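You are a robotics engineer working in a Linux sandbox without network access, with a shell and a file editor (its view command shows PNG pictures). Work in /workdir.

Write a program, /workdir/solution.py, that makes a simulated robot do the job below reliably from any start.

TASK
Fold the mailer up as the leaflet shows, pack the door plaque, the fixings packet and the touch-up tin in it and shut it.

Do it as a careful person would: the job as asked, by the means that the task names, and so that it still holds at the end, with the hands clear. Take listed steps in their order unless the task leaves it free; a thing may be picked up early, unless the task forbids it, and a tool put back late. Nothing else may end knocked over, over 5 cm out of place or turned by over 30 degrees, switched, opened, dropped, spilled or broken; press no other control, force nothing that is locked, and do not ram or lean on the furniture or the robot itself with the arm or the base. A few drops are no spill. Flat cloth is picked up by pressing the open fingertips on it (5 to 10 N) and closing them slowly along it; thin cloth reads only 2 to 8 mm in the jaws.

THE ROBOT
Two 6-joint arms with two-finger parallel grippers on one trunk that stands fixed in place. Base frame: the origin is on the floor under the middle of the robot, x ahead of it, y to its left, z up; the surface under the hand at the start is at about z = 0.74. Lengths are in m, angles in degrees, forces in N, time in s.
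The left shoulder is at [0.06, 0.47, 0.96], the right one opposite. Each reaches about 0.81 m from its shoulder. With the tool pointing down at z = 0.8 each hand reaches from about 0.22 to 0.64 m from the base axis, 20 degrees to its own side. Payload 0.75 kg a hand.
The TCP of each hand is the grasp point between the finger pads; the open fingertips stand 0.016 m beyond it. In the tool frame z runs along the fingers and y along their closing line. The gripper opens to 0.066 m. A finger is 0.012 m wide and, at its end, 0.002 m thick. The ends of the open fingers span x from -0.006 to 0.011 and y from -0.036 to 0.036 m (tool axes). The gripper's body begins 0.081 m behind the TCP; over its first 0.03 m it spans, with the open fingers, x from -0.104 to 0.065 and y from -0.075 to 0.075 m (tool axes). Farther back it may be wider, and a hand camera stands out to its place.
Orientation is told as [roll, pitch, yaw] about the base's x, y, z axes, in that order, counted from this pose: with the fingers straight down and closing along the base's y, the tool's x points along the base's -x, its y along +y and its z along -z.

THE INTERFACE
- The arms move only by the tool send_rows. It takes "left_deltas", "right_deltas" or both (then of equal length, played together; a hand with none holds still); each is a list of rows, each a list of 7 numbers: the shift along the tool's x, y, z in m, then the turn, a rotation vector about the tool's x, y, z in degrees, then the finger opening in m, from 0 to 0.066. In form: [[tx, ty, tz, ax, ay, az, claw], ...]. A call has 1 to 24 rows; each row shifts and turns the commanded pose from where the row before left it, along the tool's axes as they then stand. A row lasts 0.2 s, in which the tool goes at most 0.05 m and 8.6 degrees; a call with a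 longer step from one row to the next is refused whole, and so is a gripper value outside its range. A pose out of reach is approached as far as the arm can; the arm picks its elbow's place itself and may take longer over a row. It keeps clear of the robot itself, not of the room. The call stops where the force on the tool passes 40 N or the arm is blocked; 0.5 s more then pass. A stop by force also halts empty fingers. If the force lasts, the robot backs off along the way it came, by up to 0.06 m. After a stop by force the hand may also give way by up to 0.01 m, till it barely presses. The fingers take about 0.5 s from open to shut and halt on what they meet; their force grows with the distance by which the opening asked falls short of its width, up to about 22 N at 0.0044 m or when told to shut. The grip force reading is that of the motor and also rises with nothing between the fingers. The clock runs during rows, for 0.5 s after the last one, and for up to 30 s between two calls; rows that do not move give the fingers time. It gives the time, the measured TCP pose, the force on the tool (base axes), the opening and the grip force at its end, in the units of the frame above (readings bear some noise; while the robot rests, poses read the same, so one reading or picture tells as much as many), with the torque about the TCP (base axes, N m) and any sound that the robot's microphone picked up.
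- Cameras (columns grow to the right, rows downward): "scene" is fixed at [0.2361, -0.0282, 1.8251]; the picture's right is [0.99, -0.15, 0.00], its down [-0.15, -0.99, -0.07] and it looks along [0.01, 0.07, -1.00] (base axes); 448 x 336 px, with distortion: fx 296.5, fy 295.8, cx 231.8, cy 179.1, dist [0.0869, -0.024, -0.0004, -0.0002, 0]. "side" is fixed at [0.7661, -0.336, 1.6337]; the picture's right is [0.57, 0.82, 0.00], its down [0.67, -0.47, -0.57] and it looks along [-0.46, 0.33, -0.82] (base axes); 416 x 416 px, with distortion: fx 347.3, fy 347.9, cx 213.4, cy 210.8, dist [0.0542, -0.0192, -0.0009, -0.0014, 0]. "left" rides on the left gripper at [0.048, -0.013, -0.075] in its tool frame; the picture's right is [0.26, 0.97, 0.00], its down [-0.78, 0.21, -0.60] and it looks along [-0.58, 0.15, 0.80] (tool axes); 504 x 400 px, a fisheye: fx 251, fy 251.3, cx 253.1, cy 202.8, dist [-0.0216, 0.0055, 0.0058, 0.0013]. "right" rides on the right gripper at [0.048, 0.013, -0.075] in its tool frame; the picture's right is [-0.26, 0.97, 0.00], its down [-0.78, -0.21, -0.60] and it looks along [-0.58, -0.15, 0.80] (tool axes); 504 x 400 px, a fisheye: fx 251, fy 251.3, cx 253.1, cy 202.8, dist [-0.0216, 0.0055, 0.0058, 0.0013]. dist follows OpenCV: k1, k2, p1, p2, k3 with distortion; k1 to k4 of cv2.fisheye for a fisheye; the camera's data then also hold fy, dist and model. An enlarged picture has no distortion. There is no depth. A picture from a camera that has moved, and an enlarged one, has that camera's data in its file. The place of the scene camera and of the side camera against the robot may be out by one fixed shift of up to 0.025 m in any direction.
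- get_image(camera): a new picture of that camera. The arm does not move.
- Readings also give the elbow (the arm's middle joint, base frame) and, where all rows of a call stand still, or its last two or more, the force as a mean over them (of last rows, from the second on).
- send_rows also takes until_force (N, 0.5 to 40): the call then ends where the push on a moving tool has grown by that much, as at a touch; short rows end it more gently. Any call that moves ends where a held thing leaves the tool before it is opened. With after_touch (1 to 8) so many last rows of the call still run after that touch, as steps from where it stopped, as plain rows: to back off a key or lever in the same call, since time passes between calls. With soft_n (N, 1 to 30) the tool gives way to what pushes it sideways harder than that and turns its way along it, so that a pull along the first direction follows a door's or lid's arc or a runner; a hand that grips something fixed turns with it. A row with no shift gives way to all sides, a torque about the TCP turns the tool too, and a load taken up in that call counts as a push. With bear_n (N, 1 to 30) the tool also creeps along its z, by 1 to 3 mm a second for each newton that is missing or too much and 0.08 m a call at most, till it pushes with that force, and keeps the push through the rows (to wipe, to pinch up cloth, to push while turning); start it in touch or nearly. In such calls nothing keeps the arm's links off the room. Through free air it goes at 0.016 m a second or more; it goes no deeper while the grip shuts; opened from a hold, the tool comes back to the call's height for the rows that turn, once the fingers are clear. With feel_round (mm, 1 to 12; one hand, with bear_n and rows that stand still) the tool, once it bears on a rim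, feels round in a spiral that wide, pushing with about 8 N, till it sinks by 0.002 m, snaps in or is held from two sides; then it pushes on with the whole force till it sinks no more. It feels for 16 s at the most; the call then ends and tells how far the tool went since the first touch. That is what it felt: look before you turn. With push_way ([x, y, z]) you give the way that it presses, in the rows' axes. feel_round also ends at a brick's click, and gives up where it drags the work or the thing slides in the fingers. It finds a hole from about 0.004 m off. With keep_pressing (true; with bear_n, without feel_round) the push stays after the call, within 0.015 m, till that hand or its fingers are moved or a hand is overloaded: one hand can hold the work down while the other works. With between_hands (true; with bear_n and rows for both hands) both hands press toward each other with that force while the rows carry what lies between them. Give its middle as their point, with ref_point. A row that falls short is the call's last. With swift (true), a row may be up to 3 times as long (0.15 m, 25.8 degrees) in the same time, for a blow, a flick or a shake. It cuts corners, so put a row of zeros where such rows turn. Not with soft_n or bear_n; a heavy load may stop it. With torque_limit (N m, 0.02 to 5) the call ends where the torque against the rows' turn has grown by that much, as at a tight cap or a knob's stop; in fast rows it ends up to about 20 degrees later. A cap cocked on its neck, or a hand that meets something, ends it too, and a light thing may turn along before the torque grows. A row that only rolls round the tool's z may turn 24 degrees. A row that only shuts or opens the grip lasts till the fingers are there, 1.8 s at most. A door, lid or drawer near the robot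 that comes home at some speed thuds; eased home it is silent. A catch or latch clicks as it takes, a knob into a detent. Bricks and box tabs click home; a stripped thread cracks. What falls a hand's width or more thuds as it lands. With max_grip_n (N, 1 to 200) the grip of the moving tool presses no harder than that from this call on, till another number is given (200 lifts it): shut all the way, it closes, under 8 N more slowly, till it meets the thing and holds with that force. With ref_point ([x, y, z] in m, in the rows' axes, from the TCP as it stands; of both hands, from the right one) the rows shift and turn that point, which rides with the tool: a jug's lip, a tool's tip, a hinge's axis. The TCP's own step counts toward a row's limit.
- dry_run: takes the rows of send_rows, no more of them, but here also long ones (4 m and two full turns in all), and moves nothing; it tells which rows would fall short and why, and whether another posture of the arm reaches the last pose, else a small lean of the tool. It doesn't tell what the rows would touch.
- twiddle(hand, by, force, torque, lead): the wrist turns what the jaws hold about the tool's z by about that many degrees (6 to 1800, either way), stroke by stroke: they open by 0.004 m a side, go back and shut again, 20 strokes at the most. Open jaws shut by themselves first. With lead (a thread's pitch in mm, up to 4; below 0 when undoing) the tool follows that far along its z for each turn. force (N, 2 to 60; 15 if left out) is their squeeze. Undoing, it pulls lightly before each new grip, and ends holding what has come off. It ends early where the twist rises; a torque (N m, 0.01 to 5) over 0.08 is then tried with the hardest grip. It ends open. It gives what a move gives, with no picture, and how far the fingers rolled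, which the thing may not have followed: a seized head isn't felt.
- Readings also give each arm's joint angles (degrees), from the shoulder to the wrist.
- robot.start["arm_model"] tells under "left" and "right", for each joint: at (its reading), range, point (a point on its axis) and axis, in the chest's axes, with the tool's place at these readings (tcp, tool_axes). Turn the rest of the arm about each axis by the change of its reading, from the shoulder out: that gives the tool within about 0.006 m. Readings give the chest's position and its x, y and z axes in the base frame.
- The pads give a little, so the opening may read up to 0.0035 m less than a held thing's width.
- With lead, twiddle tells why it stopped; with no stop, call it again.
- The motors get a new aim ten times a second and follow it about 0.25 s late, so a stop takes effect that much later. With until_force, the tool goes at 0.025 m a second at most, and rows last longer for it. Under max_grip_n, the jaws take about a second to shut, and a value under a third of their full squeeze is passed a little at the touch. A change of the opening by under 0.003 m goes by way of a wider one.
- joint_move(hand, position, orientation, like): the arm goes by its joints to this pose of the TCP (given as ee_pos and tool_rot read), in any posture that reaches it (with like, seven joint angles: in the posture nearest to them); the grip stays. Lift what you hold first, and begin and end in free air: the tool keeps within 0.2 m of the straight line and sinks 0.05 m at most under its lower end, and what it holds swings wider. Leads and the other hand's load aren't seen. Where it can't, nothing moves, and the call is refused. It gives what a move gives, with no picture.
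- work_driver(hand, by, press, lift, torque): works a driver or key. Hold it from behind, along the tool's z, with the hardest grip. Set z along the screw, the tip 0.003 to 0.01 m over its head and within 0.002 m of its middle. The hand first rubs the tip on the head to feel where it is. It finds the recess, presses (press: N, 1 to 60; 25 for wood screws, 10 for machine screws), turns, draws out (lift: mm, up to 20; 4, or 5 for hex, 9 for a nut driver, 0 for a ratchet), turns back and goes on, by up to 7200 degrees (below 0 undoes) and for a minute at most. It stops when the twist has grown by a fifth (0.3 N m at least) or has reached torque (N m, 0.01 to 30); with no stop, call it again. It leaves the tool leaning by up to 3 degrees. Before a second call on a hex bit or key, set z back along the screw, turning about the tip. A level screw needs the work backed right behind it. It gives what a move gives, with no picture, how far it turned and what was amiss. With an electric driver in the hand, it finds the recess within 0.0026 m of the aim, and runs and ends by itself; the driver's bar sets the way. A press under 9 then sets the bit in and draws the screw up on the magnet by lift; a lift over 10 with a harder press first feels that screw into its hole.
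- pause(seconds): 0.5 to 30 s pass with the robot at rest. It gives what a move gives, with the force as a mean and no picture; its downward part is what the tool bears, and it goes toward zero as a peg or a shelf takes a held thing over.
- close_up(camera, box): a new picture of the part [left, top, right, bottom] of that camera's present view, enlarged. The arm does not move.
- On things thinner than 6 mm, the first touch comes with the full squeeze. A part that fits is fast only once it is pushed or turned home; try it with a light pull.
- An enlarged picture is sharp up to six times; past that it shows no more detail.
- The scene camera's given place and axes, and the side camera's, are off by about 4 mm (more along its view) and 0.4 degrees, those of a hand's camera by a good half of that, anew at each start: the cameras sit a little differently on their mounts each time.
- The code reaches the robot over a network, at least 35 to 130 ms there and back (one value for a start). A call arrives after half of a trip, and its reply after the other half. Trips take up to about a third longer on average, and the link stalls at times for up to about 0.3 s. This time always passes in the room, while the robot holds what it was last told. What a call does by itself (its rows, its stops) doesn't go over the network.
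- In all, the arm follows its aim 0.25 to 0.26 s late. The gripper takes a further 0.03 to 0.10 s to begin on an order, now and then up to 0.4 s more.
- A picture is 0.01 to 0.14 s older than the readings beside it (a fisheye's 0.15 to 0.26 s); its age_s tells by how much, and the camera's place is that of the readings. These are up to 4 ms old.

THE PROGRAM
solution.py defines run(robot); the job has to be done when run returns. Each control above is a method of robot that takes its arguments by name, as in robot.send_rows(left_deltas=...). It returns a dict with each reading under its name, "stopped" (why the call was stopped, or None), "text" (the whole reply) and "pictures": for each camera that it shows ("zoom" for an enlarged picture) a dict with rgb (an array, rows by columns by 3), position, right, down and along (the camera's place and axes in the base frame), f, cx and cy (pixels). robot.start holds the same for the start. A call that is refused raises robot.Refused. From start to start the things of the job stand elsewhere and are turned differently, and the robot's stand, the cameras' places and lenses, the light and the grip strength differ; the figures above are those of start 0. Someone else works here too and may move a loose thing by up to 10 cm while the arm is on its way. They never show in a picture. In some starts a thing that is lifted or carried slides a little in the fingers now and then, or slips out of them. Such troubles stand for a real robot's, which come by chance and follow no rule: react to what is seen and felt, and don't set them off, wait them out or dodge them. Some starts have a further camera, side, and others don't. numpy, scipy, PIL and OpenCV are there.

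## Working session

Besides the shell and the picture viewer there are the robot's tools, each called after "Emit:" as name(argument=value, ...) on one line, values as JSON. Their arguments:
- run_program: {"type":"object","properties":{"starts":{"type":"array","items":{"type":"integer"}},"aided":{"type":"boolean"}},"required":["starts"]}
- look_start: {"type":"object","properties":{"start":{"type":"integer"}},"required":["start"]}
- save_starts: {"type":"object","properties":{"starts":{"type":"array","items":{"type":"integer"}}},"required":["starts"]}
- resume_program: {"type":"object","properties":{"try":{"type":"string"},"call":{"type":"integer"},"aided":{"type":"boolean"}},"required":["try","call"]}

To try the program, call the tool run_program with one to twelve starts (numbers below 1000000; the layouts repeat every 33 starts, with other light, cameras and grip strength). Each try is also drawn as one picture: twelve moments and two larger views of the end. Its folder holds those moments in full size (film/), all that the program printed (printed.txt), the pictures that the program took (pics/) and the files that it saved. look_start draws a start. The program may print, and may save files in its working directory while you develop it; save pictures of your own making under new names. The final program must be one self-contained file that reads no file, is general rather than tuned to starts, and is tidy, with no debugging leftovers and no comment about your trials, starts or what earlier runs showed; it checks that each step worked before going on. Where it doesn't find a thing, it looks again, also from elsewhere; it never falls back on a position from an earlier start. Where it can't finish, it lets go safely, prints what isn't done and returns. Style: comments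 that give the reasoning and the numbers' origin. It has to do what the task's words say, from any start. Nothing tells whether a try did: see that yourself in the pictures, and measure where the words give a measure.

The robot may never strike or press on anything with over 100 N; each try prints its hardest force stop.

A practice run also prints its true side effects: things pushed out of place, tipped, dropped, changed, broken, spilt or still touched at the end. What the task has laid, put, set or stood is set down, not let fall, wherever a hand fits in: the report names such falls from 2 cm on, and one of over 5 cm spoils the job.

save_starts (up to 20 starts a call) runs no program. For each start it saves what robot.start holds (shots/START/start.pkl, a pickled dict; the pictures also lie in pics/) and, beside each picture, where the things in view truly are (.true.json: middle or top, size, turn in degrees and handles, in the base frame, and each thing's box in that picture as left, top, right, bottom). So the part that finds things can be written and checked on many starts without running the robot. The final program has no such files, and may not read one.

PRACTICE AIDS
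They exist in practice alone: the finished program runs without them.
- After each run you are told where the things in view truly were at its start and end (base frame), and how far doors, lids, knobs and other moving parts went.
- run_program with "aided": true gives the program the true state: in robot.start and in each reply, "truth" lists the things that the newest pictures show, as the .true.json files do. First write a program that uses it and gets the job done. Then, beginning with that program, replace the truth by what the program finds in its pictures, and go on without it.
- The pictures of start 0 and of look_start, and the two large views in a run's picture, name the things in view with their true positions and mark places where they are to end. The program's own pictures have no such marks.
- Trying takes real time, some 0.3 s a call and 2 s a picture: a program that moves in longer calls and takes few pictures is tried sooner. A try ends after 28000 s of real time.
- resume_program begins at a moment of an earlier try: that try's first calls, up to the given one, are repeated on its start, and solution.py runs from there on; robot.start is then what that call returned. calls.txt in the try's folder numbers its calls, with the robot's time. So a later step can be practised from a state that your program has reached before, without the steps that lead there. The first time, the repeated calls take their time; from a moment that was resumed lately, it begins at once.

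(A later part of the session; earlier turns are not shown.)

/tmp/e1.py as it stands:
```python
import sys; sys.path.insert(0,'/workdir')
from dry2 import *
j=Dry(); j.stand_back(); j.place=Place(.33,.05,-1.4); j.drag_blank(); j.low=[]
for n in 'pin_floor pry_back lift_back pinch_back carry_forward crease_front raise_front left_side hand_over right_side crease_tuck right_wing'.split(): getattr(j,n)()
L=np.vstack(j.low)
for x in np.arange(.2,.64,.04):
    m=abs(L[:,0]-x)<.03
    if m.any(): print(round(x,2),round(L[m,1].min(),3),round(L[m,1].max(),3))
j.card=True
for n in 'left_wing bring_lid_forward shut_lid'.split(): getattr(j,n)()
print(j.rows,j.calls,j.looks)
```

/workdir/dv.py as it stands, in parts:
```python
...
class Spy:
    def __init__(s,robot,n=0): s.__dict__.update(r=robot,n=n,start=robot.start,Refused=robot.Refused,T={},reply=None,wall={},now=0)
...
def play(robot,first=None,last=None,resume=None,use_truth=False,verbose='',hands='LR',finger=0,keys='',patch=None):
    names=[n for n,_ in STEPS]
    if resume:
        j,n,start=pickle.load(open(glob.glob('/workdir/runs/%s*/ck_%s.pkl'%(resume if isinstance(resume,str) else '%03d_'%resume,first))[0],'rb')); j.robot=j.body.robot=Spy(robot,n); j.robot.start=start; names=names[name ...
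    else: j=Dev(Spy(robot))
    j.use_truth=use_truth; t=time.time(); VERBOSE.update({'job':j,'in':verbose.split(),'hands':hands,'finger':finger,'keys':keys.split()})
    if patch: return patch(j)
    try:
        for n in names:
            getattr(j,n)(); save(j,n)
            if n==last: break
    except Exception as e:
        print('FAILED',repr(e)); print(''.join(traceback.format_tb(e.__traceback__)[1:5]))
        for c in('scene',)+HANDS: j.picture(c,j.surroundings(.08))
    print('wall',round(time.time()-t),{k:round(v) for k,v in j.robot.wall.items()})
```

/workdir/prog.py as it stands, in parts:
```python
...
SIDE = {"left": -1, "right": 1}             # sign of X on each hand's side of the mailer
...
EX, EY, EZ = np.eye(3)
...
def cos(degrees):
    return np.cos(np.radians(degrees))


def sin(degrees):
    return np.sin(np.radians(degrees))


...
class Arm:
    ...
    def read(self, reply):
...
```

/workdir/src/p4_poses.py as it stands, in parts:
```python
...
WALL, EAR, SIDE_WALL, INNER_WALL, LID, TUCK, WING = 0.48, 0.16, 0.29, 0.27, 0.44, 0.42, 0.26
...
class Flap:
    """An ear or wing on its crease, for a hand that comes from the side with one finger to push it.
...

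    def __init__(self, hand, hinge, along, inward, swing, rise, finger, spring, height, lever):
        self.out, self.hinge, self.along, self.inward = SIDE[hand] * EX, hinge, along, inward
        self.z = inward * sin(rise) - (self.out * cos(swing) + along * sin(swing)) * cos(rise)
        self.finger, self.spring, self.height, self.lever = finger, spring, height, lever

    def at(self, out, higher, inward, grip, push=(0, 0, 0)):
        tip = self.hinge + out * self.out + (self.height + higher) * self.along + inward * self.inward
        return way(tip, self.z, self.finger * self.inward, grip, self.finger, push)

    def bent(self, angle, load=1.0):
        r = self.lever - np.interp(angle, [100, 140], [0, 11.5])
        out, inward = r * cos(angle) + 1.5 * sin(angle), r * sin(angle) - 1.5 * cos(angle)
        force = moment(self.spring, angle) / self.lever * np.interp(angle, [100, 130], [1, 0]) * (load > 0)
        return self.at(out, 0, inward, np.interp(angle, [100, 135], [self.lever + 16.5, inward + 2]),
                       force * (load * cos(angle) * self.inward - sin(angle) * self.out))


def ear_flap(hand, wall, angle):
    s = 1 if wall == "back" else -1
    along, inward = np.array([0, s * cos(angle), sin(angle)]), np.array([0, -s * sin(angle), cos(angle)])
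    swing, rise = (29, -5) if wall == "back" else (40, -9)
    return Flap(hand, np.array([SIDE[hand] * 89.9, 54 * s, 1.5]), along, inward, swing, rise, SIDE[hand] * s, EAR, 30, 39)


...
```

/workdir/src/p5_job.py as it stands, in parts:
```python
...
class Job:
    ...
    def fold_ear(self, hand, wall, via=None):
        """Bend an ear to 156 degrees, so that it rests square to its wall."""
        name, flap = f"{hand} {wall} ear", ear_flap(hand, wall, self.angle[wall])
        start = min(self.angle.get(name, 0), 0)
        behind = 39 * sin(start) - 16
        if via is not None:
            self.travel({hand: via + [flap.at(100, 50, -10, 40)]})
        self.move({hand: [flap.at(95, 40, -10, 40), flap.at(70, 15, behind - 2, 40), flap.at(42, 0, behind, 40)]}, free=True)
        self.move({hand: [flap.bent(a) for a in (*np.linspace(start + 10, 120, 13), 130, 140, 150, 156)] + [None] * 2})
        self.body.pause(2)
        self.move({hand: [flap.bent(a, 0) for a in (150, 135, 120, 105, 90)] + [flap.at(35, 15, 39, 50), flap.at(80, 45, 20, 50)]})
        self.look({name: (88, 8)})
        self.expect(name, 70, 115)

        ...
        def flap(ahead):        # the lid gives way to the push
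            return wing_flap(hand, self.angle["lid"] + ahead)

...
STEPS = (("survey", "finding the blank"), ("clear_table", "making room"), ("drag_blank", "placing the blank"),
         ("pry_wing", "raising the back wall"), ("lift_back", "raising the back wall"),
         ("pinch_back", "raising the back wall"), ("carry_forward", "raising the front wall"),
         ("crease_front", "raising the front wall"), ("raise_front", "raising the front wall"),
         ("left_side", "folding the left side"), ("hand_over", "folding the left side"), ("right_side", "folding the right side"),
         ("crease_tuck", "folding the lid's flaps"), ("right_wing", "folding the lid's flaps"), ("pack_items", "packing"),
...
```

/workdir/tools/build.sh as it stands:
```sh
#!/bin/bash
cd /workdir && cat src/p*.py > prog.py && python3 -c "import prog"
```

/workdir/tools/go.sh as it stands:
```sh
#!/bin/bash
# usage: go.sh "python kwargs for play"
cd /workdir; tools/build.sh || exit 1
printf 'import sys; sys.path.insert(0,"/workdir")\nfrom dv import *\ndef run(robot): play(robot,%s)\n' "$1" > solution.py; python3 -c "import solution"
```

Emit:
resume_program(try="101_start27", call=117, aided=true)

```text
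start 27: the program ran to its end; ended at 189 s after 10 calls; force stops 0; side effects: mailer left front ear is still touched; mailer back is still touched; mailer lid is still touched; mailer right dust is still touched; picture: runs/102_start27/film.png
truly, at the start (base frame, m): mailer middle [0.324, -0.002, 0.741], turned -87.0 degrees; door plaque middle [0.3, 0.336, 0.748], turned 127.0 degrees; mailer inside top [0.328, -0.002, 0.743], turned -87.0 degrees; fixings packet middle [0.381, -0.291, 0.748], turned 132.0 degrees; touch-up tin middle [0.486, -0.314, 0.748], turned -162.0 degrees; mailer left back ear middle [0.403, 0.116, 0.741], turned to 0.0 degrees (shut 90.0, open 0.0); mailer left lid wing middle [0.49, 0.112, 0.741], turned to 0.0 degrees (shut 90.0, open 0.0); mailer left outer wall middle [0.317, 0.124, 0.741], turned to -0.0 degrees (shut 90.0, open 0.0); mailer left wall top middle [0.316, 0.16, 0.741], turned to 0.0 degrees (shut 90.0, open 0.0); mailer back wall middle [0.41, 0.002, 0.741], turned to -0.0 degrees (shut 90.0, open 0.0); mailer left inner wall middle [0.314, 0.195, 0.741], turned to 0.0 degrees (shut 90.0, open 0.0); mailer lid middle [0.495, 0.006, 0.741], turned to -0.0 degrees (shut 90.0, open 0.0); mailer left front ear middle [0.233, 0.107, 0.741], turned to -0.0 degrees (shut 90.0, open 0.0); mailer tuck flap middle [0.576, 0.011, 0.741], turned to -0.0 degrees (shut 90.0, open 0.0); mailer front wall middle [0.238, -0.006, 0.741], turned to 0.0 degrees (shut 90.0, open 0.0); mailer right back ear middle [0.414, -0.111, 0.741], turned to 0.0 degrees (shut 90.0, open 0.0)
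truly, at the end (base frame, m): mailer middle [0.391, 0.002, 0.742], turned -98.0 degrees; door plaque middle [0.3, 0.336, 0.748], turned 127.0 degrees; mailer inside top [0.395, 0.001, 0.743], turned -98.0 degrees; fixings packet middle [0.389, -0.445, 0.748], turned -120.0 degrees; touch-up tin middle [0.493, -0.366, 0.748], turned 175.0 degrees; mailer left front ear middle [0.375, 0.101, 0.772], turned to 76.0 degrees (shut 90.0, open 0.0); mailer right back ear middle [0.43, -0.118, 0.772], turned to 0.4 degrees (shut 90.0, open 0.0); mailer right lid wing middle [0.432, -0.111, 0.859], turned to 2.4 degrees (shut 90.0, open 0.0); mailer left outer wall middle [0.408, 0.127, 0.742], turned to -0.7 degrees (shut 90.0, open 0.0); mailer left wall top middle [0.412, 0.162, 0.742], turned to 0.7 degrees (shut 90.0, open 0.0); mailer right outer wall middle [0.374, -0.123, 0.742], turned to 0.5 degrees (shut 90.0, open 0.0); mailer back wall middle [0.445, -0.005, 0.774], turned to 89.1 degrees (shut 90.0, open 0.0); mailer left back ear middle [0.46, 0.107, 0.773], turned to 0.2 degrees (shut 90.0, open 0.0); mailer left inner wall middle [0.417, 0.197, 0.742], turned to -0.0 degrees (shut 90.0, open 0.0); mailer lid middle [0.447, -0.006, 0.859], turned to -1.3 degrees (shut 90.0, open 0.0); mailer right wall top middle [0.369, -0.158, 0.742], turned to 0.0 degrees (shut 90.0, open 0.0)
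truly, parts that move: mailer left back ear turns from 90 (shut) to 0 (open) degrees: 0 at the start, 0 to 0.2 on the way, 0.2 at the end; mailer left lid wing turns from 90 (shut) to 0 (open) degrees: 0 at the start, 0 to 0.2 on the way, 0.2 at the end; mailer left outer wall turns from 90 (shut) to 0 (open) degrees: -0 at the start, -1 to 1.2 on the way, -0.7 at the end; mailer left wall top turns from 90 (shut) to 0 (open) degrees: 0 at the start, 0 to 0.7 on the way, 0.7 at the end; mailer back wall turns from 90 (shut) to 0 (open) degrees: -0 at the start, -0.1 to 89.8 on the way, 89.1 at the end; mailer left inner wall turns from 90 (shut) to 0 (open) degrees: 0 at the start, 0 to 0 on the way, -0 at the end; mailer lid turns from 90 (shut) to 0 (open) degrees: -0 at the start, -1.5 to 9.7 on the way, -1.3 at the end; mailer left front ear turns from 90 (shut) to 0 (open) degrees: -0 at the start, -31.7 to 76 on the way, 76 at the end
     184s L[-186.7  -68.8   85.1] e[3,1,4] g40.0 F[2,2,4] Lfe=-13 
     185s L[-130.8  -79.9   33.7] e[1,1,4] g39.5 F[-7,-9,8] Lfe=-12.3 
     186s L[-127.8  -51.9   33.5] e[1,1,2] g55.3 F[-2,-12,6] Lfe=16.9 
7.25 [  26.    32.4  119.3   83.1   49.9 -138.3] [  25.9   32.7  119.4   83.2   49.9 -138.8] [0.2499, 0.3793, 1.1819]
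     187s L[-123.6  -39.1   33.1] e[1,0,0] g55.2 F[-4,-14,6] Lfe=30.9 
27.75 [  25.8   34.   116.    81.6   50.8 -136.3] [  25.7   33.8  116.2   81.5   50.5 -136.2] [0.2537, 0.3766, 1.176]
     188s L[-114.2  -28.6   34.9] e[3,0,1] g55.3 F[-6,-12,7] Lfe=53.1 
48.25 [  26.6   34.9  113.1   81.1   50.6 -134. ] [  26.3   35.   113.    80.4   50.7 -133.7] [0.2581, 0.3705, 1.1711]
     189s L[-102.4  -21.3   36.1] e[3,-1,2] g55.1 F[-8,-13,6] Lfe=75.9 
68.75 [  27.8   35.8  110.4   80.7   50.5 -131.7] [  27.5   36.   110.3   79.9   50.5 -131.4] [0.2588, 0.3643, 1.1691]
```

```bash
cd /workdir; python3 - <<'E'
s=open('src/p4_poses.py').read()
s=s.replace('''    def __init__(self, hand, hinge, along, inward, swing, rise, finger, spring, height, lever):
        self.out, self.hinge, self.along, self.inward = SIDE[hand] * EX, hinge, along, inward
        self.z = inward * sin(rise) - (self.out * cos(swing) + along * sin(swing)) * cos(rise)
        self.finger, self.spring, self.height, self.lever = finger, spring, height, lever
''','''    def __init__(self, hand, hinge, along, inward, swing, rise, finger, spring, height, lever, dip=0):
        self.out, self.hinge, self.along, self.inward = SIDE[hand] * EX, hinge, along, inward
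        self.z = inward * sin(rise) - (self.out * cos(swing) + along * sin(swing)) * cos(rise)
        self.finger, self.spring, self.height, self.lever, self.dip = finger, spring, height, lever, dip
''')
s=s.replace("return self.at(out, 0, inward, np.interp(","return self.at(out, np.interp(angle, [50, 110], [-self.dip, 0]), inward, np.interp(")
s=s.replace('''    swing, rise = (29, -5) if wall == "back" else (40, -9)
    return Flap(hand, np.array([SIDE[hand] * 89.9, 54 * s, 1.5]), along, inward, swing, rise, SIDE[hand] * s, EAR, 30, 39)''','''    # A high push would tip the free front wall inward, and the ear's lower edge would jam on the side wall.
    swing, rise, dip = (29, -5, 0) if wall == "back" else (40, -9, 12)
    return Flap(hand, np.array([SIDE[hand] * 89.9, 54 * s, 1.5]), along, inward, swing, rise, SIDE[hand] * s, EAR, 30, 39, dip)''')
open('src/p4_poses.py','w').write(s)
s=open('src/p5_job.py').read()
s=s.replace("flap.at(70, 15, behind - 2, 40), flap.at(42, 0, behind, 40)]}, free=True)","flap.at(70, 15, behind - 2, 40), flap.at(42, -flap.dip, behind, 40)]}, free=True)")
s=s.replace("for a in (*np.linspace(start + 10, 120, 13), 130, 140, 150, 156)] + [None] * 2})","for a in (*np.linspace(start - 5, 40, 10), *range(50, 151, 10), 156)] + [None] * 2})")
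open('src/p5_job.py','w').write(s)
s=open('dv.py').read()
s=s.replace("    names=[n for n,_ in STEPS]\n","    names=[n for n,_ in STEPS]; out=sys.stdout; sys.stdout=open('log.txt','w',1); end='ok'\n")
s=s.replace("    if patch: return patch(j)","    if patch: sys.stdout=out; return patch(j)")
s=s.replace("        print('FAILED',repr(e));","        end=f'FAILED in {n}: {e!r}'; print('FAILED',repr(e));")
s+="\n    sys.stdout=out; print(end)\n"
open('dv.py','w').write(s)
E
tools/build.sh; sed -i "s/pin_floor pry_back/pry_wing/" /tmp/e1.py; python3 /tmp/e1.py 2>&1 | cut -c1-150 | head -60; tools/go.sh "use_truth=True"
```

```text
pry_wing:1367 n=11 Lforce=-7@8
pry_wing:1371 n=9 Lforce=-3@7
lift_back:1387 n=24 Lforce=-3@16
pinch_back:1402 n=7 Rtable=3@5
pinch_back:1403 n=20 Rtable=3@19
0.2 -0.238 0.1
0.24 -0.255 0.14
0.28 -0.274 0.175
0.32 -0.274 0.205
0.36 -0.359 0.243
0.4 -0.359 0.243
0.44 -0.241 0.363
0.48 -0.239 0.353
0.52 -0.239 0.232
0.56 -0.186 0.037
0.6 -0.096 -0.042
take_wall:1574 n=12 RouterR=0@5 RtopR=0@5 RinnerR=0@5 RearFR=0@5 Rfront=2@5
fold_wing:1565 n=27 Llid=0@14 LwingL=0@14
fold_wing:1567 n=10 Llid=0@0 LwingL=0@0
bring_lid_forward:1598 n=4 Lforce=3@3
bring_lid_forward:1599 n=15 Llid=0@0 LwingL=0@0 Ltuck=0@3 Lforce=3@0
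bring_lid_forward:1600 n=6 LwingL=0@0 Llid=0@1 Ltuck=0@1
leave_wall:1579 n=10 RouterR=0@0 RtopR=0@0 RinnerR=0@0 RearFR=0@0 Rfront=2@0
bring_lid_forward:1602 n=32 RwingR=0@9
shut_lid:1613 n=8 Ltuck=0@0 Rlid=0@4 Rtuck=0@6 RwingR=0@6 Rback=1@6
shut_lid:1618 n=3 Ltuck=3@1
shut_lid:1626 n=6 Ltuck=0@4
shut_lid:1627 n=8 Ltuck=0@0 Rlid=0@0 Llid=0@5 Rtuck=1@0 RwingR=1@0 Rback=3@0
shut_lid:1630 n=13 Llid=0@0 Ltuck=0@0
stand_back:1085 n=16 Ltuck=0@0
1294 114 32
```

Emit:
run_program(starts=[27,3,22,9,14,8], aided=true)

```text
start 27: the program ran to its end; ended at 244 s after 156 calls; force stops 0; side effects: mailer back is still touched; mailer lid is still touched; mailer right dust is still touched; mailer left side is still touched; mailer left inner is still touched; picture: runs/103_start27/film.png
truly, at the start (base frame, m): mailer middle [0.324, -0.002, 0.741], turned -87.0 degrees; door plaque middle [0.3, 0.336, 0.748], turned 127.0 degrees; mailer inside top [0.328, -0.002, 0.743], turned -87.0 degrees; fixings packet middle [0.381, -0.291, 0.748], turned 132.0 degrees; touch-up tin middle [0.486, -0.314, 0.748], turned -162.0 degrees; mailer left back ear middle [0.403, 0.116, 0.741], turned to 0.0 degrees (shut 90.0, open 0.0); mailer left lid wing middle [0.49, 0.112, 0.741], turned to 0.0 degrees (shut 90.0, open 0.0); mailer left outer wall middle [0.317, 0.124, 0.741], turned to -0.0 degrees (shut 90.0, open 0.0); mailer left wall top middle [0.316, 0.16, 0.741], turned to 0.0 degrees (shut 90.0, open 0.0); mailer back wall middle [0.41, 0.002, 0.741], turned to -0.0 degrees (shut 90.0, open 0.0); mailer left inner wall middle [0.314, 0.195, 0.741], turned to 0.0 degrees (shut 90.0, open 0.0); mailer lid middle [0.495, 0.006, 0.741], turned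 to -0.0 degrees (shut 90.0, open 0.0); mailer left front ear middle [0.233, 0.107, 0.741], turned to -0.0 degrees (shut 90.0, open 0.0); mailer tuck flap middle [0.576, 0.011, 0.741], turned to -0.0 degrees (shut 90.0, open 0.0); mailer front wall middle [0.238, -0.006, 0.741], turned to 0.0 degrees (shut 90.0, open 0.0); mailer right back ear middle [0.414, -0.111, 0.741], turned to 0.0 degrees (shut 90.0, open 0.0)
truly, at the end (base frame, m): mailer middle [0.388, 0.001, 0.741], turned -95.0 degrees; door plaque middle [0.3, 0.336, 0.748], turned 127.0 degrees; mailer inside top [0.392, 0.001, 0.743], turned -95.0 degrees; fixings packet middle [0.388, -0.444, 0.748], turned -120.0 degrees; touch-up tin middle [0.495, -0.366, 0.748], turned 178.0 degrees; mailer left inner wall middle [0.396, 0.087, 0.777], turned to 114.9 degrees (shut 90.0, open 0.0); mailer left outer wall middle [0.397, 0.094, 0.774], turned to 90.4 degrees (shut 90.0, open 0.0); mailer left front ear middle [0.362, 0.094, 0.776], turned to 90.0 degrees (shut 90.0, open 0.0); mailer left wall top middle [0.397, 0.09, 0.808], turned to 65.0 degrees (shut 90.0, open 0.0); mailer left back ear middle [0.427, 0.088, 0.773], turned to 89.9 degrees (shut 90.0, open 0.0); mailer right back ear middle [0.432, -0.118, 0.773], turned to 0.0 degrees (shut 90.0, open 0.0); mailer right lid wing middle [0.436, -0.11, 0.859], turned to 4.0 degrees (shut 90.0, open 0.0); mailer right outer wall middle [0.376, -0.124, 0.742], turned to 0.8 degrees (shut 90.0, open 0.0); mailer back wall middle [0.442, -0.004, 0.774], turned to 88.9 degrees (shut 90.0, open 0.0); mailer front wall middle [0.329, 0.007, 0.773], turned to 81.0 degrees (shut 90.0, open 0.0); mailer left lid wing middle [0.457, 0.101, 0.859], turned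 to 0.2 degrees (shut 90.0, open 0.0)
truly, parts that move: mailer left back ear turns from 90 (shut) to 0 (open) degrees: 0 at the start, 0 to 162.5 on the way, 89.9 at the end; mailer left lid wing turns from 90 (shut) to 0 (open) degrees: 0 at the start, 0 to 0.2 on the way, 0.2 at the end; mailer left outer wall turns from 90 (shut) to 0 (open) degrees: -0 at the start, -0.6 to 90.4 on the way, 90.4 at the end; mailer left wall top turns from 90 (shut) to 0 (open) degrees: 0 at the start, 0 to 65 on the way, 65 at the end; mailer back wall turns from 90 (shut) to 0 (open) degrees: -0 at the start, -0.1 to 90 on the way, 88.9 at the end; mailer left inner wall turns from 90 (shut) to 0 (open) degrees: 0 at the start, -0.1 to 120.6 on the way, 114.9 at the end; mailer lid turns from 90 (shut) to 0 (open) degrees: -0 at the start, -3.3 to 9.8 on the way, -1.7 at the end; mailer left front ear turns from 90 (shut) to 0 (open) degrees: -0 at the start, -33 to 135.4 on the way, 90 at the end
FAILED in hand_over: Trouble("the left wall's tabs do not click")

start 3: the program ran to its end; ended at 222 s after 146 calls; force stops 0; side effects: mailer back is still touched; mailer lid is still touched; mailer right dust is still touched; picture: runs/103_start3/film.png
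truly, at the start (base frame, m): mailer middle [0.31, -0.024, 0.741], turned -67.0 degrees; door plaque middle [0.455, 0.358, 0.748], turned -46.0 degrees; mailer inside top [0.313, -0.023, 0.743], turned -67.0 degrees; fixings packet middle [0.566, -0.276, 0.748], turned -33.0 degrees; touch-up tin middle [0.415, -0.314, 0.748], turned -36.0 degrees; mailer right inner wall middle [0.387, -0.206, 0.741], turned to 0.0 degrees (shut 90.0, open 0.0); mailer right wall top middle [0.373, -0.173, 0.741], turned to 0.0 degrees (shut 90.0, open 0.0); mailer right outer wall middle [0.359, -0.14, 0.741], turned to -0.0 degrees (shut 90.0, open 0.0); mailer right front ear middle [0.276, -0.162, 0.741], turned to -0.0 degrees (shut 90.0, open 0.0); mailer right back ear middle [0.432, -0.096, 0.741], turned to 0.0 degrees (shut 90.0, open 0.0); mailer left outer wall middle [0.261, 0.092, 0.741], turned to -0.0 degrees (shut 90.0, open 0.0); mailer front wall middle [0.23, -0.058, 0.741], turned to 0.0 degrees (shut 90.0, open 0.0); mailer left wall top middle [0.247, 0.125, 0.741], turned to 0.0 degrees (shut 90.0, open 0.0); mailer right lid wing middle [0.509, -0.055, 0.741], turned to 0.0 degrees (shut 90.0, open 0.0); mailer left back ear middle [0.344, 0.114, 0.741], turned to 0.0 degrees (shut 90.0, open 0.0); mailer back wall middle [0.39, 0.009, 0.741], turned to -0.0 degrees (shut 90.0, open 0.0)
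truly, at the end (base frame, m): mailer middle [0.386, -0.001, 0.742], turned -93.0 degrees; door plaque middle [0.303, 0.36, 0.748], turned -92.0 degrees; mailer inside top [0.39, -0.001, 0.743], turned -93.0 degrees; fixings packet middle [0.498, -0.362, 0.748], turned 31.0 degrees; touch-up tin middle [0.396, -0.439, 0.748], turned -60.0 degrees; mailer right back ear middle [0.434, -0.117, 0.773], turned to 0.9 degrees (shut 90.0, open 0.0); mailer right lid wing middle [0.439, -0.11, 0.859], turned to 6.7 degrees (shut 90.0, open 0.0); mailer right outer wall middle [0.38, -0.127, 0.742], turned to 0.5 degrees (shut 90.0, open 0.0); mailer back wall middle [0.441, -0.004, 0.774], turned to 89.0 degrees (shut 90.0, open 0.0); mailer left inner wall middle [0.397, 0.196, 0.742], turned to 0.0 degrees (shut 90.0, open 0.0); mailer left front ear middle [0.349, 0.111, 0.773], turned to 32.6 degrees (shut 90.0, open 0.0); mailer right wall top middle [0.378, -0.162, 0.742], turned to 0.1 degrees (shut 90.0, open 0.0); mailer left wall top middle [0.395, 0.161, 0.742], turned to 0.6 degrees (shut 90.0, open 0.0); mailer lid middle [0.448, -0.004, 0.859], turned to -5.8 degrees (shut 90.0, open 0.0); mailer right front ear middle [0.318, -0.11, 0.772], turned to -15.4 degrees (shut 90.0, open 0.0); mailer left outer wall middle [0.393, 0.125, 0.742], turned to 0.0 degrees (shut 90.0, open 0.0)
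truly, parts that move: mailer right inner wall turns from 90 (shut) to 0 (open) degrees: 0 at the start, 0 to 0 on the way, -0 at the end; mailer right wall top turns from 90 (shut) to 0 (open) degrees: 0 at the start, 0 to 0.2 on the way, 0.1 at the end; mailer right outer wall turns from 90 (shut) to 0 (open) degrees: -0 at the start, -0 to 0.5 on the way, 0.5 at the end; mailer right front ear turns from 90 (shut) to 0 (open) degrees: -0 at the start, -37.5 to 0.1 on the way, -15.4 at the end; mailer right back ear turns from 90 (shut) to 0 (open) degrees: 0 at the start, 0 to 1.4 on the way, 0.9 at the end; mailer left outer wall turns from 90 (shut) to 0 (open) degrees: -0 at the start, -0 to 1 on the way, 0 at the end; mailer front wall turns from 90 (shut) to 0 (open) degrees: 0 at the start, 0 to 151.3 on the way, 94.5 at the end; mailer left wall top turns from 90 (shut) to 0 (open) degrees: 0 at the start, 0 to 0.7 on the way, 0.6 at the end
FAILED in left_side: Trouble('the left front ear crease stands at 33 degrees, not 70 to 115')

start 22: the program ran to its end; ended at 526 s after 336 calls; force stops 0; side effects: none; picture: runs/103_start22/film.png
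truly, at the start (base frame, m): mailer middle [0.39, 0.137, 0.742], turned -88.0 degrees; door plaque middle [0.461, 0.417, 0.748], turned 144.0 degrees; mailer inside top [0.394, 0.137, 0.743], turned -88.0 degrees; fixings packet middle [0.317, -0.137, 0.748], turned -17.0 degrees; touch-up tin middle [0.597, -0.042, 0.748], turned 175.0 degrees; mailer left inner wall middle [0.384, 0.334, 0.742], turned to 0.0 degrees (shut 90.0, open 0.0); mailer left wall top middle [0.385, 0.299, 0.742], turned to 0.0 degrees (shut 90.0, open 0.0); mailer left outer wall middle [0.386, 0.263, 0.742], turned to 0.0 degrees (shut 90.0, open 0.0); mailer left back ear middle [0.472, 0.254, 0.742], turned to 0.0 degrees (shut 90.0, open 0.0); mailer right inner wall middle [0.396, -0.06, 0.741], turned to 0.0 degrees (shut 90.0, open 0.0); mailer right wall top middle [0.395, -0.024, 0.742], turned to 0.0 degrees (shut 90.0, open 0.0); mailer right outer wall middle [0.394, 0.011, 0.742], turned to -0.0 degrees (shut 90.0, open 0.0); mailer right front ear middle [0.308, 0.021, 0.742], turned to -0.0 degrees (shut 90.0, open 0.0); mailer left lid wing middle [0.558, 0.248, 0.742], turned to 0.0 degrees (shut 90.0, open 0.0); mailer left front ear middle [0.302, 0.248, 0.742], turned to -0.0 degrees (shut 90.0, open 0.0); mailer right back ear middle [0.479, 0.026, 0.742], turned to -0.0 degrees (shut 90.0, open 0.0)
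truly, at the end (base frame, m): mailer middle [0.342, 0.013, 0.741], turned -87.0 degrees; door plaque middle [0.341, 0.013, 0.751], turned 94.0 degrees; mailer inside top [0.346, 0.013, 0.743], turned -87.0 degrees; fixings packet middle [0.333, 0.017, 0.767], turned 88.0 degrees; touch-up tin middle [0.382, -0.419, 0.748], turned 81.0 degrees; mailer left lid wing middle [0.422, 0.124, 0.852], turned to 0.2 degrees (shut 90.0, open 0.0); mailer left wall top middle [0.336, 0.103, 0.807], turned to 77.8 degrees (shut 90.0, open 0.0); mailer right lid wing middle [0.414, -0.071, 0.863], turned to 74.9 degrees (shut 90.0, open 0.0); mailer left front ear middle [0.303, 0.101, 0.775], turned to 89.4 degrees (shut 90.0, open 0.0); mailer left outer wall middle [0.336, 0.106, 0.774], turned to 89.6 degrees (shut 90.0, open 0.0); mailer right wall top middle [0.347, -0.077, 0.807], turned to 77.5 degrees (shut 90.0, open 0.0); mailer left inner wall middle [0.336, 0.099, 0.776], turned to 101.4 degrees (shut 90.0, open 0.0); mailer left back ear middle [0.371, 0.105, 0.775], turned to 89.5 degrees (shut 90.0, open 0.0); name slat middle [0.31, -0.64, 0.761], turned -90.0 degrees; mailer right front ear middle [0.314, -0.079, 0.775], turned to 89.5 degrees (shut 90.0, open 0.0); mailer right outer wall middle [0.347, -0.08, 0.774], turned to 89.6 degrees (shut 90.0, open 0.0)
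truly, parts that move: mailer left inner wall turns from 90 (shut) to 0 (open) degrees: 0 at the start, -0.1 to 110.7 on the way, 101.4 at the end; mailer left wall top turns from 90 (shut) to 0 (open) degrees: 0 at the start, 0 to 79.9 on the way, 77.8 at the end; mailer left outer wall turns from 90 (shut) to 0 (open) degrees: 0 at the start, -0.1 to 90.4 on the way, 89.6 at the end; mailer left back ear turns from 90 (shut) to 0 (open) degrees: 0 at the start, 0 to 160 on the way, 89.5 at the end; mailer right inner wall turns from 90 (shut) to 0 (open) degrees: 0 at the start, 0 to 110.4 on the way, 101.7 at the end; mailer right wall top turns from 90 (shut) to 0 (open) degrees: 0 at the start, 0 to 84.1 on the way, 77.5 at the end; mailer right outer wall turns from 90 (shut) to 0 (open) degrees: -0 at the start, -0 to 90.4 on the way, 89.6 at the end; mailer right front ear turns from 90 (shut) to 0 (open) degrees: -0 at the start, -36.6 to 155.8 on the way, 89.5 at the end
FAILED in pack_items: Trouble('the touch-up tin could not be picked up')

start 9: the program ran to its end; ended at 15 s after 19 calls; force stops 0; side effects: none; picture: runs/103_start9/film.png
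truly, at the start (base frame, m): mailer middle [0.313, 0.031, 0.741], turned -60.0 degrees; door plaque middle [0.442, 0.286, 0.748], turned -54.0 degrees; mailer inside top [0.316, 0.033, 0.743], turned -60.0 degrees; fixings packet middle [0.285, -0.203, 0.748], turned 90.0 degrees; touch-up tin middle [0.42, -0.276, 0.748], turned -68.0 degrees; mailer back wall middle [0.388, 0.074, 0.741], turned to -0.0 degrees (shut 90.0, open 0.0); mailer lid middle [0.462, 0.116, 0.741], turned to -0.0 degrees (shut 90.0, open 0.0); mailer left back ear middle [0.33, 0.172, 0.741], turned to 0.0 degrees (shut 90.0, open 0.0); mailer left lid wing middle [0.409, 0.208, 0.741], turned to 0.0 degrees (shut 90.0, open 0.0); mailer tuck flap middle [0.532, 0.156, 0.741], turned to -0.0 degrees (shut 90.0, open 0.0); mailer left outer wall middle [0.25, 0.14, 0.741], turned to -0.0 degrees (shut 90.0, open 0.0); mailer right lid wing middle [0.514, 0.024, 0.741], turned to 0.0 degrees (shut 90.0, open 0.0); mailer right back ear middle [0.443, -0.026, 0.741], turned to 0.0 degrees (shut 90.0, open 0.0); mailer right inner wall middle [0.41, -0.14, 0.741], turned to 0.0 degrees (shut 90.0, open 0.0); mailer left wall top middle [0.232, 0.171, 0.741], turned to 0.0 degrees (shut 90.0, open 0.0); mailer right wall top middle [0.393, -0.11, 0.741], turned to 0.0 degrees (shut 90.0, open 0.0)
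truly, at the end (base frame, m): mailer middle [0.313, 0.031, 0.741], turned -60.0 degrees; door plaque middle [0.442, 0.286, 0.748], turned -54.0 degrees; mailer inside top [0.316, 0.033, 0.743], turned -60.0 degrees; fixings packet middle [0.285, -0.203, 0.748], turned 90.0 degrees; touch-up tin middle [0.42, -0.276, 0.748], turned -68.0 degrees; mailer right front ear middle [0.295, -0.11, 0.741], turned to -0.0 degrees (shut 90.0, open 0.0); mailer left outer wall middle [0.25, 0.14, 0.741], turned to -0.0 degrees (shut 90.0, open 0.0); mailer left wall top middle [0.232, 0.171, 0.741], turned to 0.0 degrees (shut 90.0, open 0.0); mailer right outer wall middle [0.375, -0.079, 0.741], turned to -0.0 degrees (shut 90.0, open 0.0); mailer right wall top middle [0.393, -0.11, 0.741], turned to 0.0 degrees (shut 90.0, open 0.0); mailer left back ear middle [0.33, 0.172, 0.741], turned to 0.0 degrees (shut 90.0, open 0.0); mailer left inner wall middle [0.215, 0.202, 0.741], turned to 0.0 degrees (shut 90.0, open 0.0); mailer right inner wall middle [0.41, -0.14, 0.741], turned to 0.0 degrees (shut 90.0, open 0.0); mailer left front ear middle [0.182, 0.087, 0.741], turned to -0.0 degrees (shut 90.0, open 0.0); mailer front wall middle [0.238, -0.012, 0.741], turned to 0.0 degrees (shut 90.0, open 0.0); mailer back wall middle [0.388, 0.074, 0.741], turned to -0.0 degrees (shut 90.0, open 0.0)
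truly, parts that move: mailer back wall turns from 90 (shut) to 0 (open) degrees: -0 at the start, -0 to -0 on the way, -0 at the end; mailer lid turns from 90 (shut) to 0 (open) degrees: -0 at the start, -0 to -0 on the way, -0 at the end; mailer left back ear turns from 90 (shut) to 0 (open) degrees: 0 at the start, 0 to 0 on the way, 0 at the end; mailer left lid wing turns from 90 (shut) to 0 (open) degrees: 0 at the start, 0 to 0 on the way, 0 at the end; mailer tuck flap turns from 90 (shut) to 0 (open) degrees: -0 at the start, -0 to -0 on the way, -0 at the end; mailer left outer wall turns from 90 (shut) to 0 (open) degrees: -0 at the start, -0 to -0 on the way, -0 at the end; mailer right lid wing turns from 90 (shut) to 0 (open) degrees: 0 at the start, 0 to 0 on the way, 0 at the end; mailer right back ear turns from 90 (shut) to 0 (open) degrees: 0 at the start, 0 to 0 on the way, 0 at the end
FAILED in survey: Trouble('the right hand cannot reach [ 0.5 -0.1  0.9]')

start 14: the program ran to its end; ended at 208 s after 139 calls; force stops 0; side effects: mailer back is still touched; mailer lid is still touched; mailer right dust is still touched; mailer right back ear is still touched; picture: runs/103_start14/film.png
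truly, at the start (base frame, m): mailer middle [0.278, 0.001, 0.741], turned -83.0 degrees; door plaque middle [0.465, 0.377, 0.748], turned 162.0 degrees; mailer inside top [0.282, 0.001, 0.743], turned -83.0 degrees; fixings packet middle [0.541, -0.153, 0.748], turned 17.0 degrees; touch-up tin middle [0.436, -0.398, 0.748], turned 71.0 degrees; mailer right inner wall middle [0.303, -0.195, 0.741], turned to 0.0 degrees (shut 90.0, open 0.0); mailer right wall top middle [0.299, -0.16, 0.741], turned to 0.0 degrees (shut 90.0, open 0.0); mailer right back ear middle [0.377, -0.102, 0.741], turned to 0.0 degrees (shut 90.0, open 0.0); mailer right outer wall middle [0.294, -0.124, 0.741], turned to -0.0 degrees (shut 90.0, open 0.0); mailer left back ear middle [0.348, 0.124, 0.741], turned to 0.0 degrees (shut 90.0, open 0.0); mailer left outer wall middle [0.262, 0.126, 0.741], turned to -0.0 degrees (shut 90.0, open 0.0); mailer left wall top middle [0.258, 0.161, 0.741], turned to 0.0 degrees (shut 90.0, open 0.0); mailer left inner wall middle [0.254, 0.196, 0.741], turned to 0.0 degrees (shut 90.0, open 0.0); mailer right lid wing middle [0.462, -0.083, 0.741], turned to 0.0 degrees (shut 90.0, open 0.0); mailer left lid wing middle [0.435, 0.127, 0.741], turned to 0.0 degrees (shut 90.0, open 0.0); mailer back wall middle [0.364, 0.011, 0.741], turned to -0.0 degrees (shut 90.0, open 0.0)
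truly, at the end (base frame, m): mailer middle [0.378, -0.005, 0.742], turned -93.0 degrees; door plaque middle [0.298, 0.357, 0.748], turned -150.0 degrees; mailer inside top [0.382, -0.005, 0.743], turned -93.0 degrees; fixings packet middle [0.516, -0.461, 0.748], turned -30.0 degrees; touch-up tin middle [0.393, -0.441, 0.748], turned 67.0 degrees; mailer right back ear middle [0.428, -0.121, 0.773], turned to 0.8 degrees (shut 90.0, open 0.0); mailer right lid wing middle [0.434, -0.113, 0.859], turned to 6.8 degrees (shut 90.0, open 0.0); mailer right outer wall middle [0.372, -0.13, 0.742], turned to 0.7 degrees (shut 90.0, open 0.0); mailer back wall middle [0.434, -0.007, 0.774], turned to 86.5 degrees (shut 90.0, open 0.0); mailer left inner wall middle [0.388, 0.192, 0.742], turned to -0.0 degrees (shut 90.0, open 0.0); mailer right wall top middle [0.37, -0.166, 0.742], turned to 0.1 degrees (shut 90.0, open 0.0); mailer lid middle [0.442, -0.008, 0.858], turned to -3.5 degrees (shut 90.0, open 0.0); mailer left wall top middle [0.386, 0.157, 0.742], turned to 0.4 degrees (shut 90.0, open 0.0); mailer left front ear middle [0.348, 0.098, 0.774], turned to 61.1 degrees (shut 90.0, open 0.0); mailer right front ear middle [0.31, -0.115, 0.772], turned to -14.3 degrees (shut 90.0, open 0.0); mailer left outer wall middle [0.384, 0.121, 0.742], turned to 0.0 degrees (shut 90.0, open 0.0)
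truly, parts that move: mailer right inner wall turns from 90 (shut) to 0 (open) degrees: 0 at the start, 0 to 0 on the way, -0 at the end; mailer right wall top turns from 90 (shut) to 0 (open) degrees: 0 at the start, 0 to 0.2 on the way, 0.1 at the end; mailer right back ear turns from 90 (shut) to 0 (open) degrees: 0 at the start, 0 to 1.4 on the way, 0.8 at the end; mailer right outer wall turns from 90 (shut) to 0 (open) degrees: -0 at the start, -0 to 0.8 on the way, 0.7 at the end; mailer left back ear turns from 90 (shut) to 0 (open) degrees: 0 at the start, 0 to 0.1 on the way, 0.1 at the end; mailer left outer wall turns from 90 (shut) to 0 (open) degrees: -0 at the start, -0 to 1.3 on the way, 0 at the end; mailer left wall top turns from 90 (shut) to 0 (open) degrees: 0 at the start, 0 to 0.5 on the way, 0.4 at the end; mailer left inner wall turns from 90 (shut) to 0 (open) degrees: 0 at the start, 0 to 0 on the way, -0 at the end
FAILED in left_side: Trouble('the left front ear crease stands at 61 degrees, not 70 to 115')

start 8: the program ran to its end; ended at 451 s after 282 calls; force stops 1, the hardest at 40 N; side effects: none; picture: runs/103_start8/film.png
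truly, at the start (base frame, m): mailer middle [0.289, -0.03, 0.741], turned -78.0 degrees; door plaque middle [0.52, 0.224, 0.748], turned 157.0 degrees; mailer inside top [0.292, -0.029, 0.743], turned -78.0 degrees; fixings packet middle [0.575, -0.38, 0.748], turned 175.0 degrees; touch-up tin middle [0.463, -0.189, 0.748], turned 29.0 degrees; mailer right inner wall middle [0.329, -0.223, 0.741], turned to 0.0 degrees (shut 90.0, open 0.0); mailer right wall top middle [0.322, -0.188, 0.741], turned to 0.0 degrees (shut 90.0, open 0.0); mailer right outer wall middle [0.314, -0.153, 0.741], turned to -0.0 degrees (shut 90.0, open 0.0); mailer right back ear middle [0.395, -0.124, 0.741], turned to 0.0 degrees (shut 90.0, open 0.0); mailer right front ear middle [0.228, -0.158, 0.741], turned to -0.0 degrees (shut 90.0, open 0.0); mailer right lid wing middle [0.478, -0.098, 0.741], turned to 0.0 degrees (shut 90.0, open 0.0); mailer back wall middle [0.373, -0.012, 0.741], turned to -0.0 degrees (shut 90.0, open 0.0); mailer left outer wall middle [0.263, 0.094, 0.741], turned to -0.0 degrees (shut 90.0, open 0.0); mailer left wall top middle [0.256, 0.129, 0.741], turned to 0.0 degrees (shut 90.0, open 0.0); mailer left back ear middle [0.349, 0.099, 0.741], turned to 0.0 degrees (shut 90.0, open 0.0); mailer left inner wall middle [0.248, 0.163, 0.741], turned to 0.0 degrees (shut 90.0, open 0.0)
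truly, at the end (base frame, m): mailer middle [0.342, 0.002, 0.741], turned -90.0 degrees; door plaque middle [0.34, 0.005, 0.751], turned 90.0 degrees; mailer inside top [0.346, 0.002, 0.743], turned -90.0 degrees; fixings packet middle [0.575, -0.38, 0.748], turned 175.0 degrees; touch-up tin middle [0.388, -0.439, 0.748], turned 10.0 degrees; mailer left lid wing middle [0.43, 0.108, 0.851], turned to 0.5 degrees (shut 90.0, open 0.0); mailer right lid wing middle [0.41, -0.079, 0.863], turned to 92.9 degrees (shut 90.0, open 0.0); mailer right wall top middle [0.342, -0.088, 0.807], turned to 78.5 degrees (shut 90.0, open 0.0); mailer left wall top middle [0.342, 0.092, 0.807], turned to 81.3 degrees (shut 90.0, open 0.0); mailer right front ear middle [0.308, -0.088, 0.775], turned to 89.4 degrees (shut 90.0, open 0.0); mailer right outer wall middle [0.342, -0.091, 0.774], turned to 89.6 degrees (shut 90.0, open 0.0); mailer left front ear middle [0.308, 0.092, 0.775], turned to 89.4 degrees (shut 90.0, open 0.0); mailer left outer wall middle [0.342, 0.096, 0.774], turned to 89.6 degrees (shut 90.0, open 0.0); mailer right inner wall middle [0.342, -0.084, 0.776], turned to 100.7 degrees (shut 90.0, open 0.0); mailer left inner wall middle [0.342, 0.089, 0.776], turned to 98.0 degrees (shut 90.0, open 0.0); mailer right back ear middle [0.376, -0.088, 0.775], turned to 89.4 degrees (shut 90.0, open 0.0)
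truly, parts that move: mailer right inner wall turns from 90 (shut) to 0 (open) degrees: 0 at the start, 0 to 111.2 on the way, 100.7 at the end; mailer right wall top turns from 90 (shut) to 0 (open) degrees: 0 at the start, 0 to 86.4 on the way, 78.5 at the end; mailer right outer wall turns from 90 (shut) to 0 (open) degrees: -0 at the start, -0 to 90.4 on the way, 89.6 at the end; mailer right back ear turns from 90 (shut) to 0 (open) degrees: 0 at the start, 0 to 159.7 on the way, 89.4 at the end; mailer right front ear turns from 90 (shut) to 0 (open) degrees: -0 at the start, -37.3 to 161.1 on the way, 89.4 at the end; mailer right lid wing turns from 90 (shut) to 0 (open) degrees: 0 at the start, -10.4 to 165.9 on the way, 92.9 at the end; mailer back wall turns from 90 (shut) to 0 (open) degrees: -0 at the start, -0.1 to 89.4 on the way, 82.7 at the end; mailer left outer wall turns from 90 (shut) to 0 (open) degrees: -0 at the start, -0 to 90.4 on the way, 89.6 at the end
FAILED in pack_items: Trouble('the fixings packet could not be picked up')
```

```bash
cd /workdir; tail -qn1 runs/103*/log.txt
```

```text
wall 403 {'send_rows': 278, 'close_up': 20, 'get_image': 83, 'pause': 10}
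wall 954 {'send_rows': 660, 'close_up': 43, 'get_image': 193, 'pause': 23}
wall 482 {'send_rows': 330, 'close_up': 25, 'get_image': 99, 'pause': 16}
wall 428 {'send_rows': 298, 'close_up': 25, 'get_image': 81, 'pause': 14}
wall 860 {'send_rows': 604, 'close_up': 39, 'get_image': 166, 'pause': 26}
wall 46 {'send_rows': 13, 'close_up': 5, 'get_image': 27}
```

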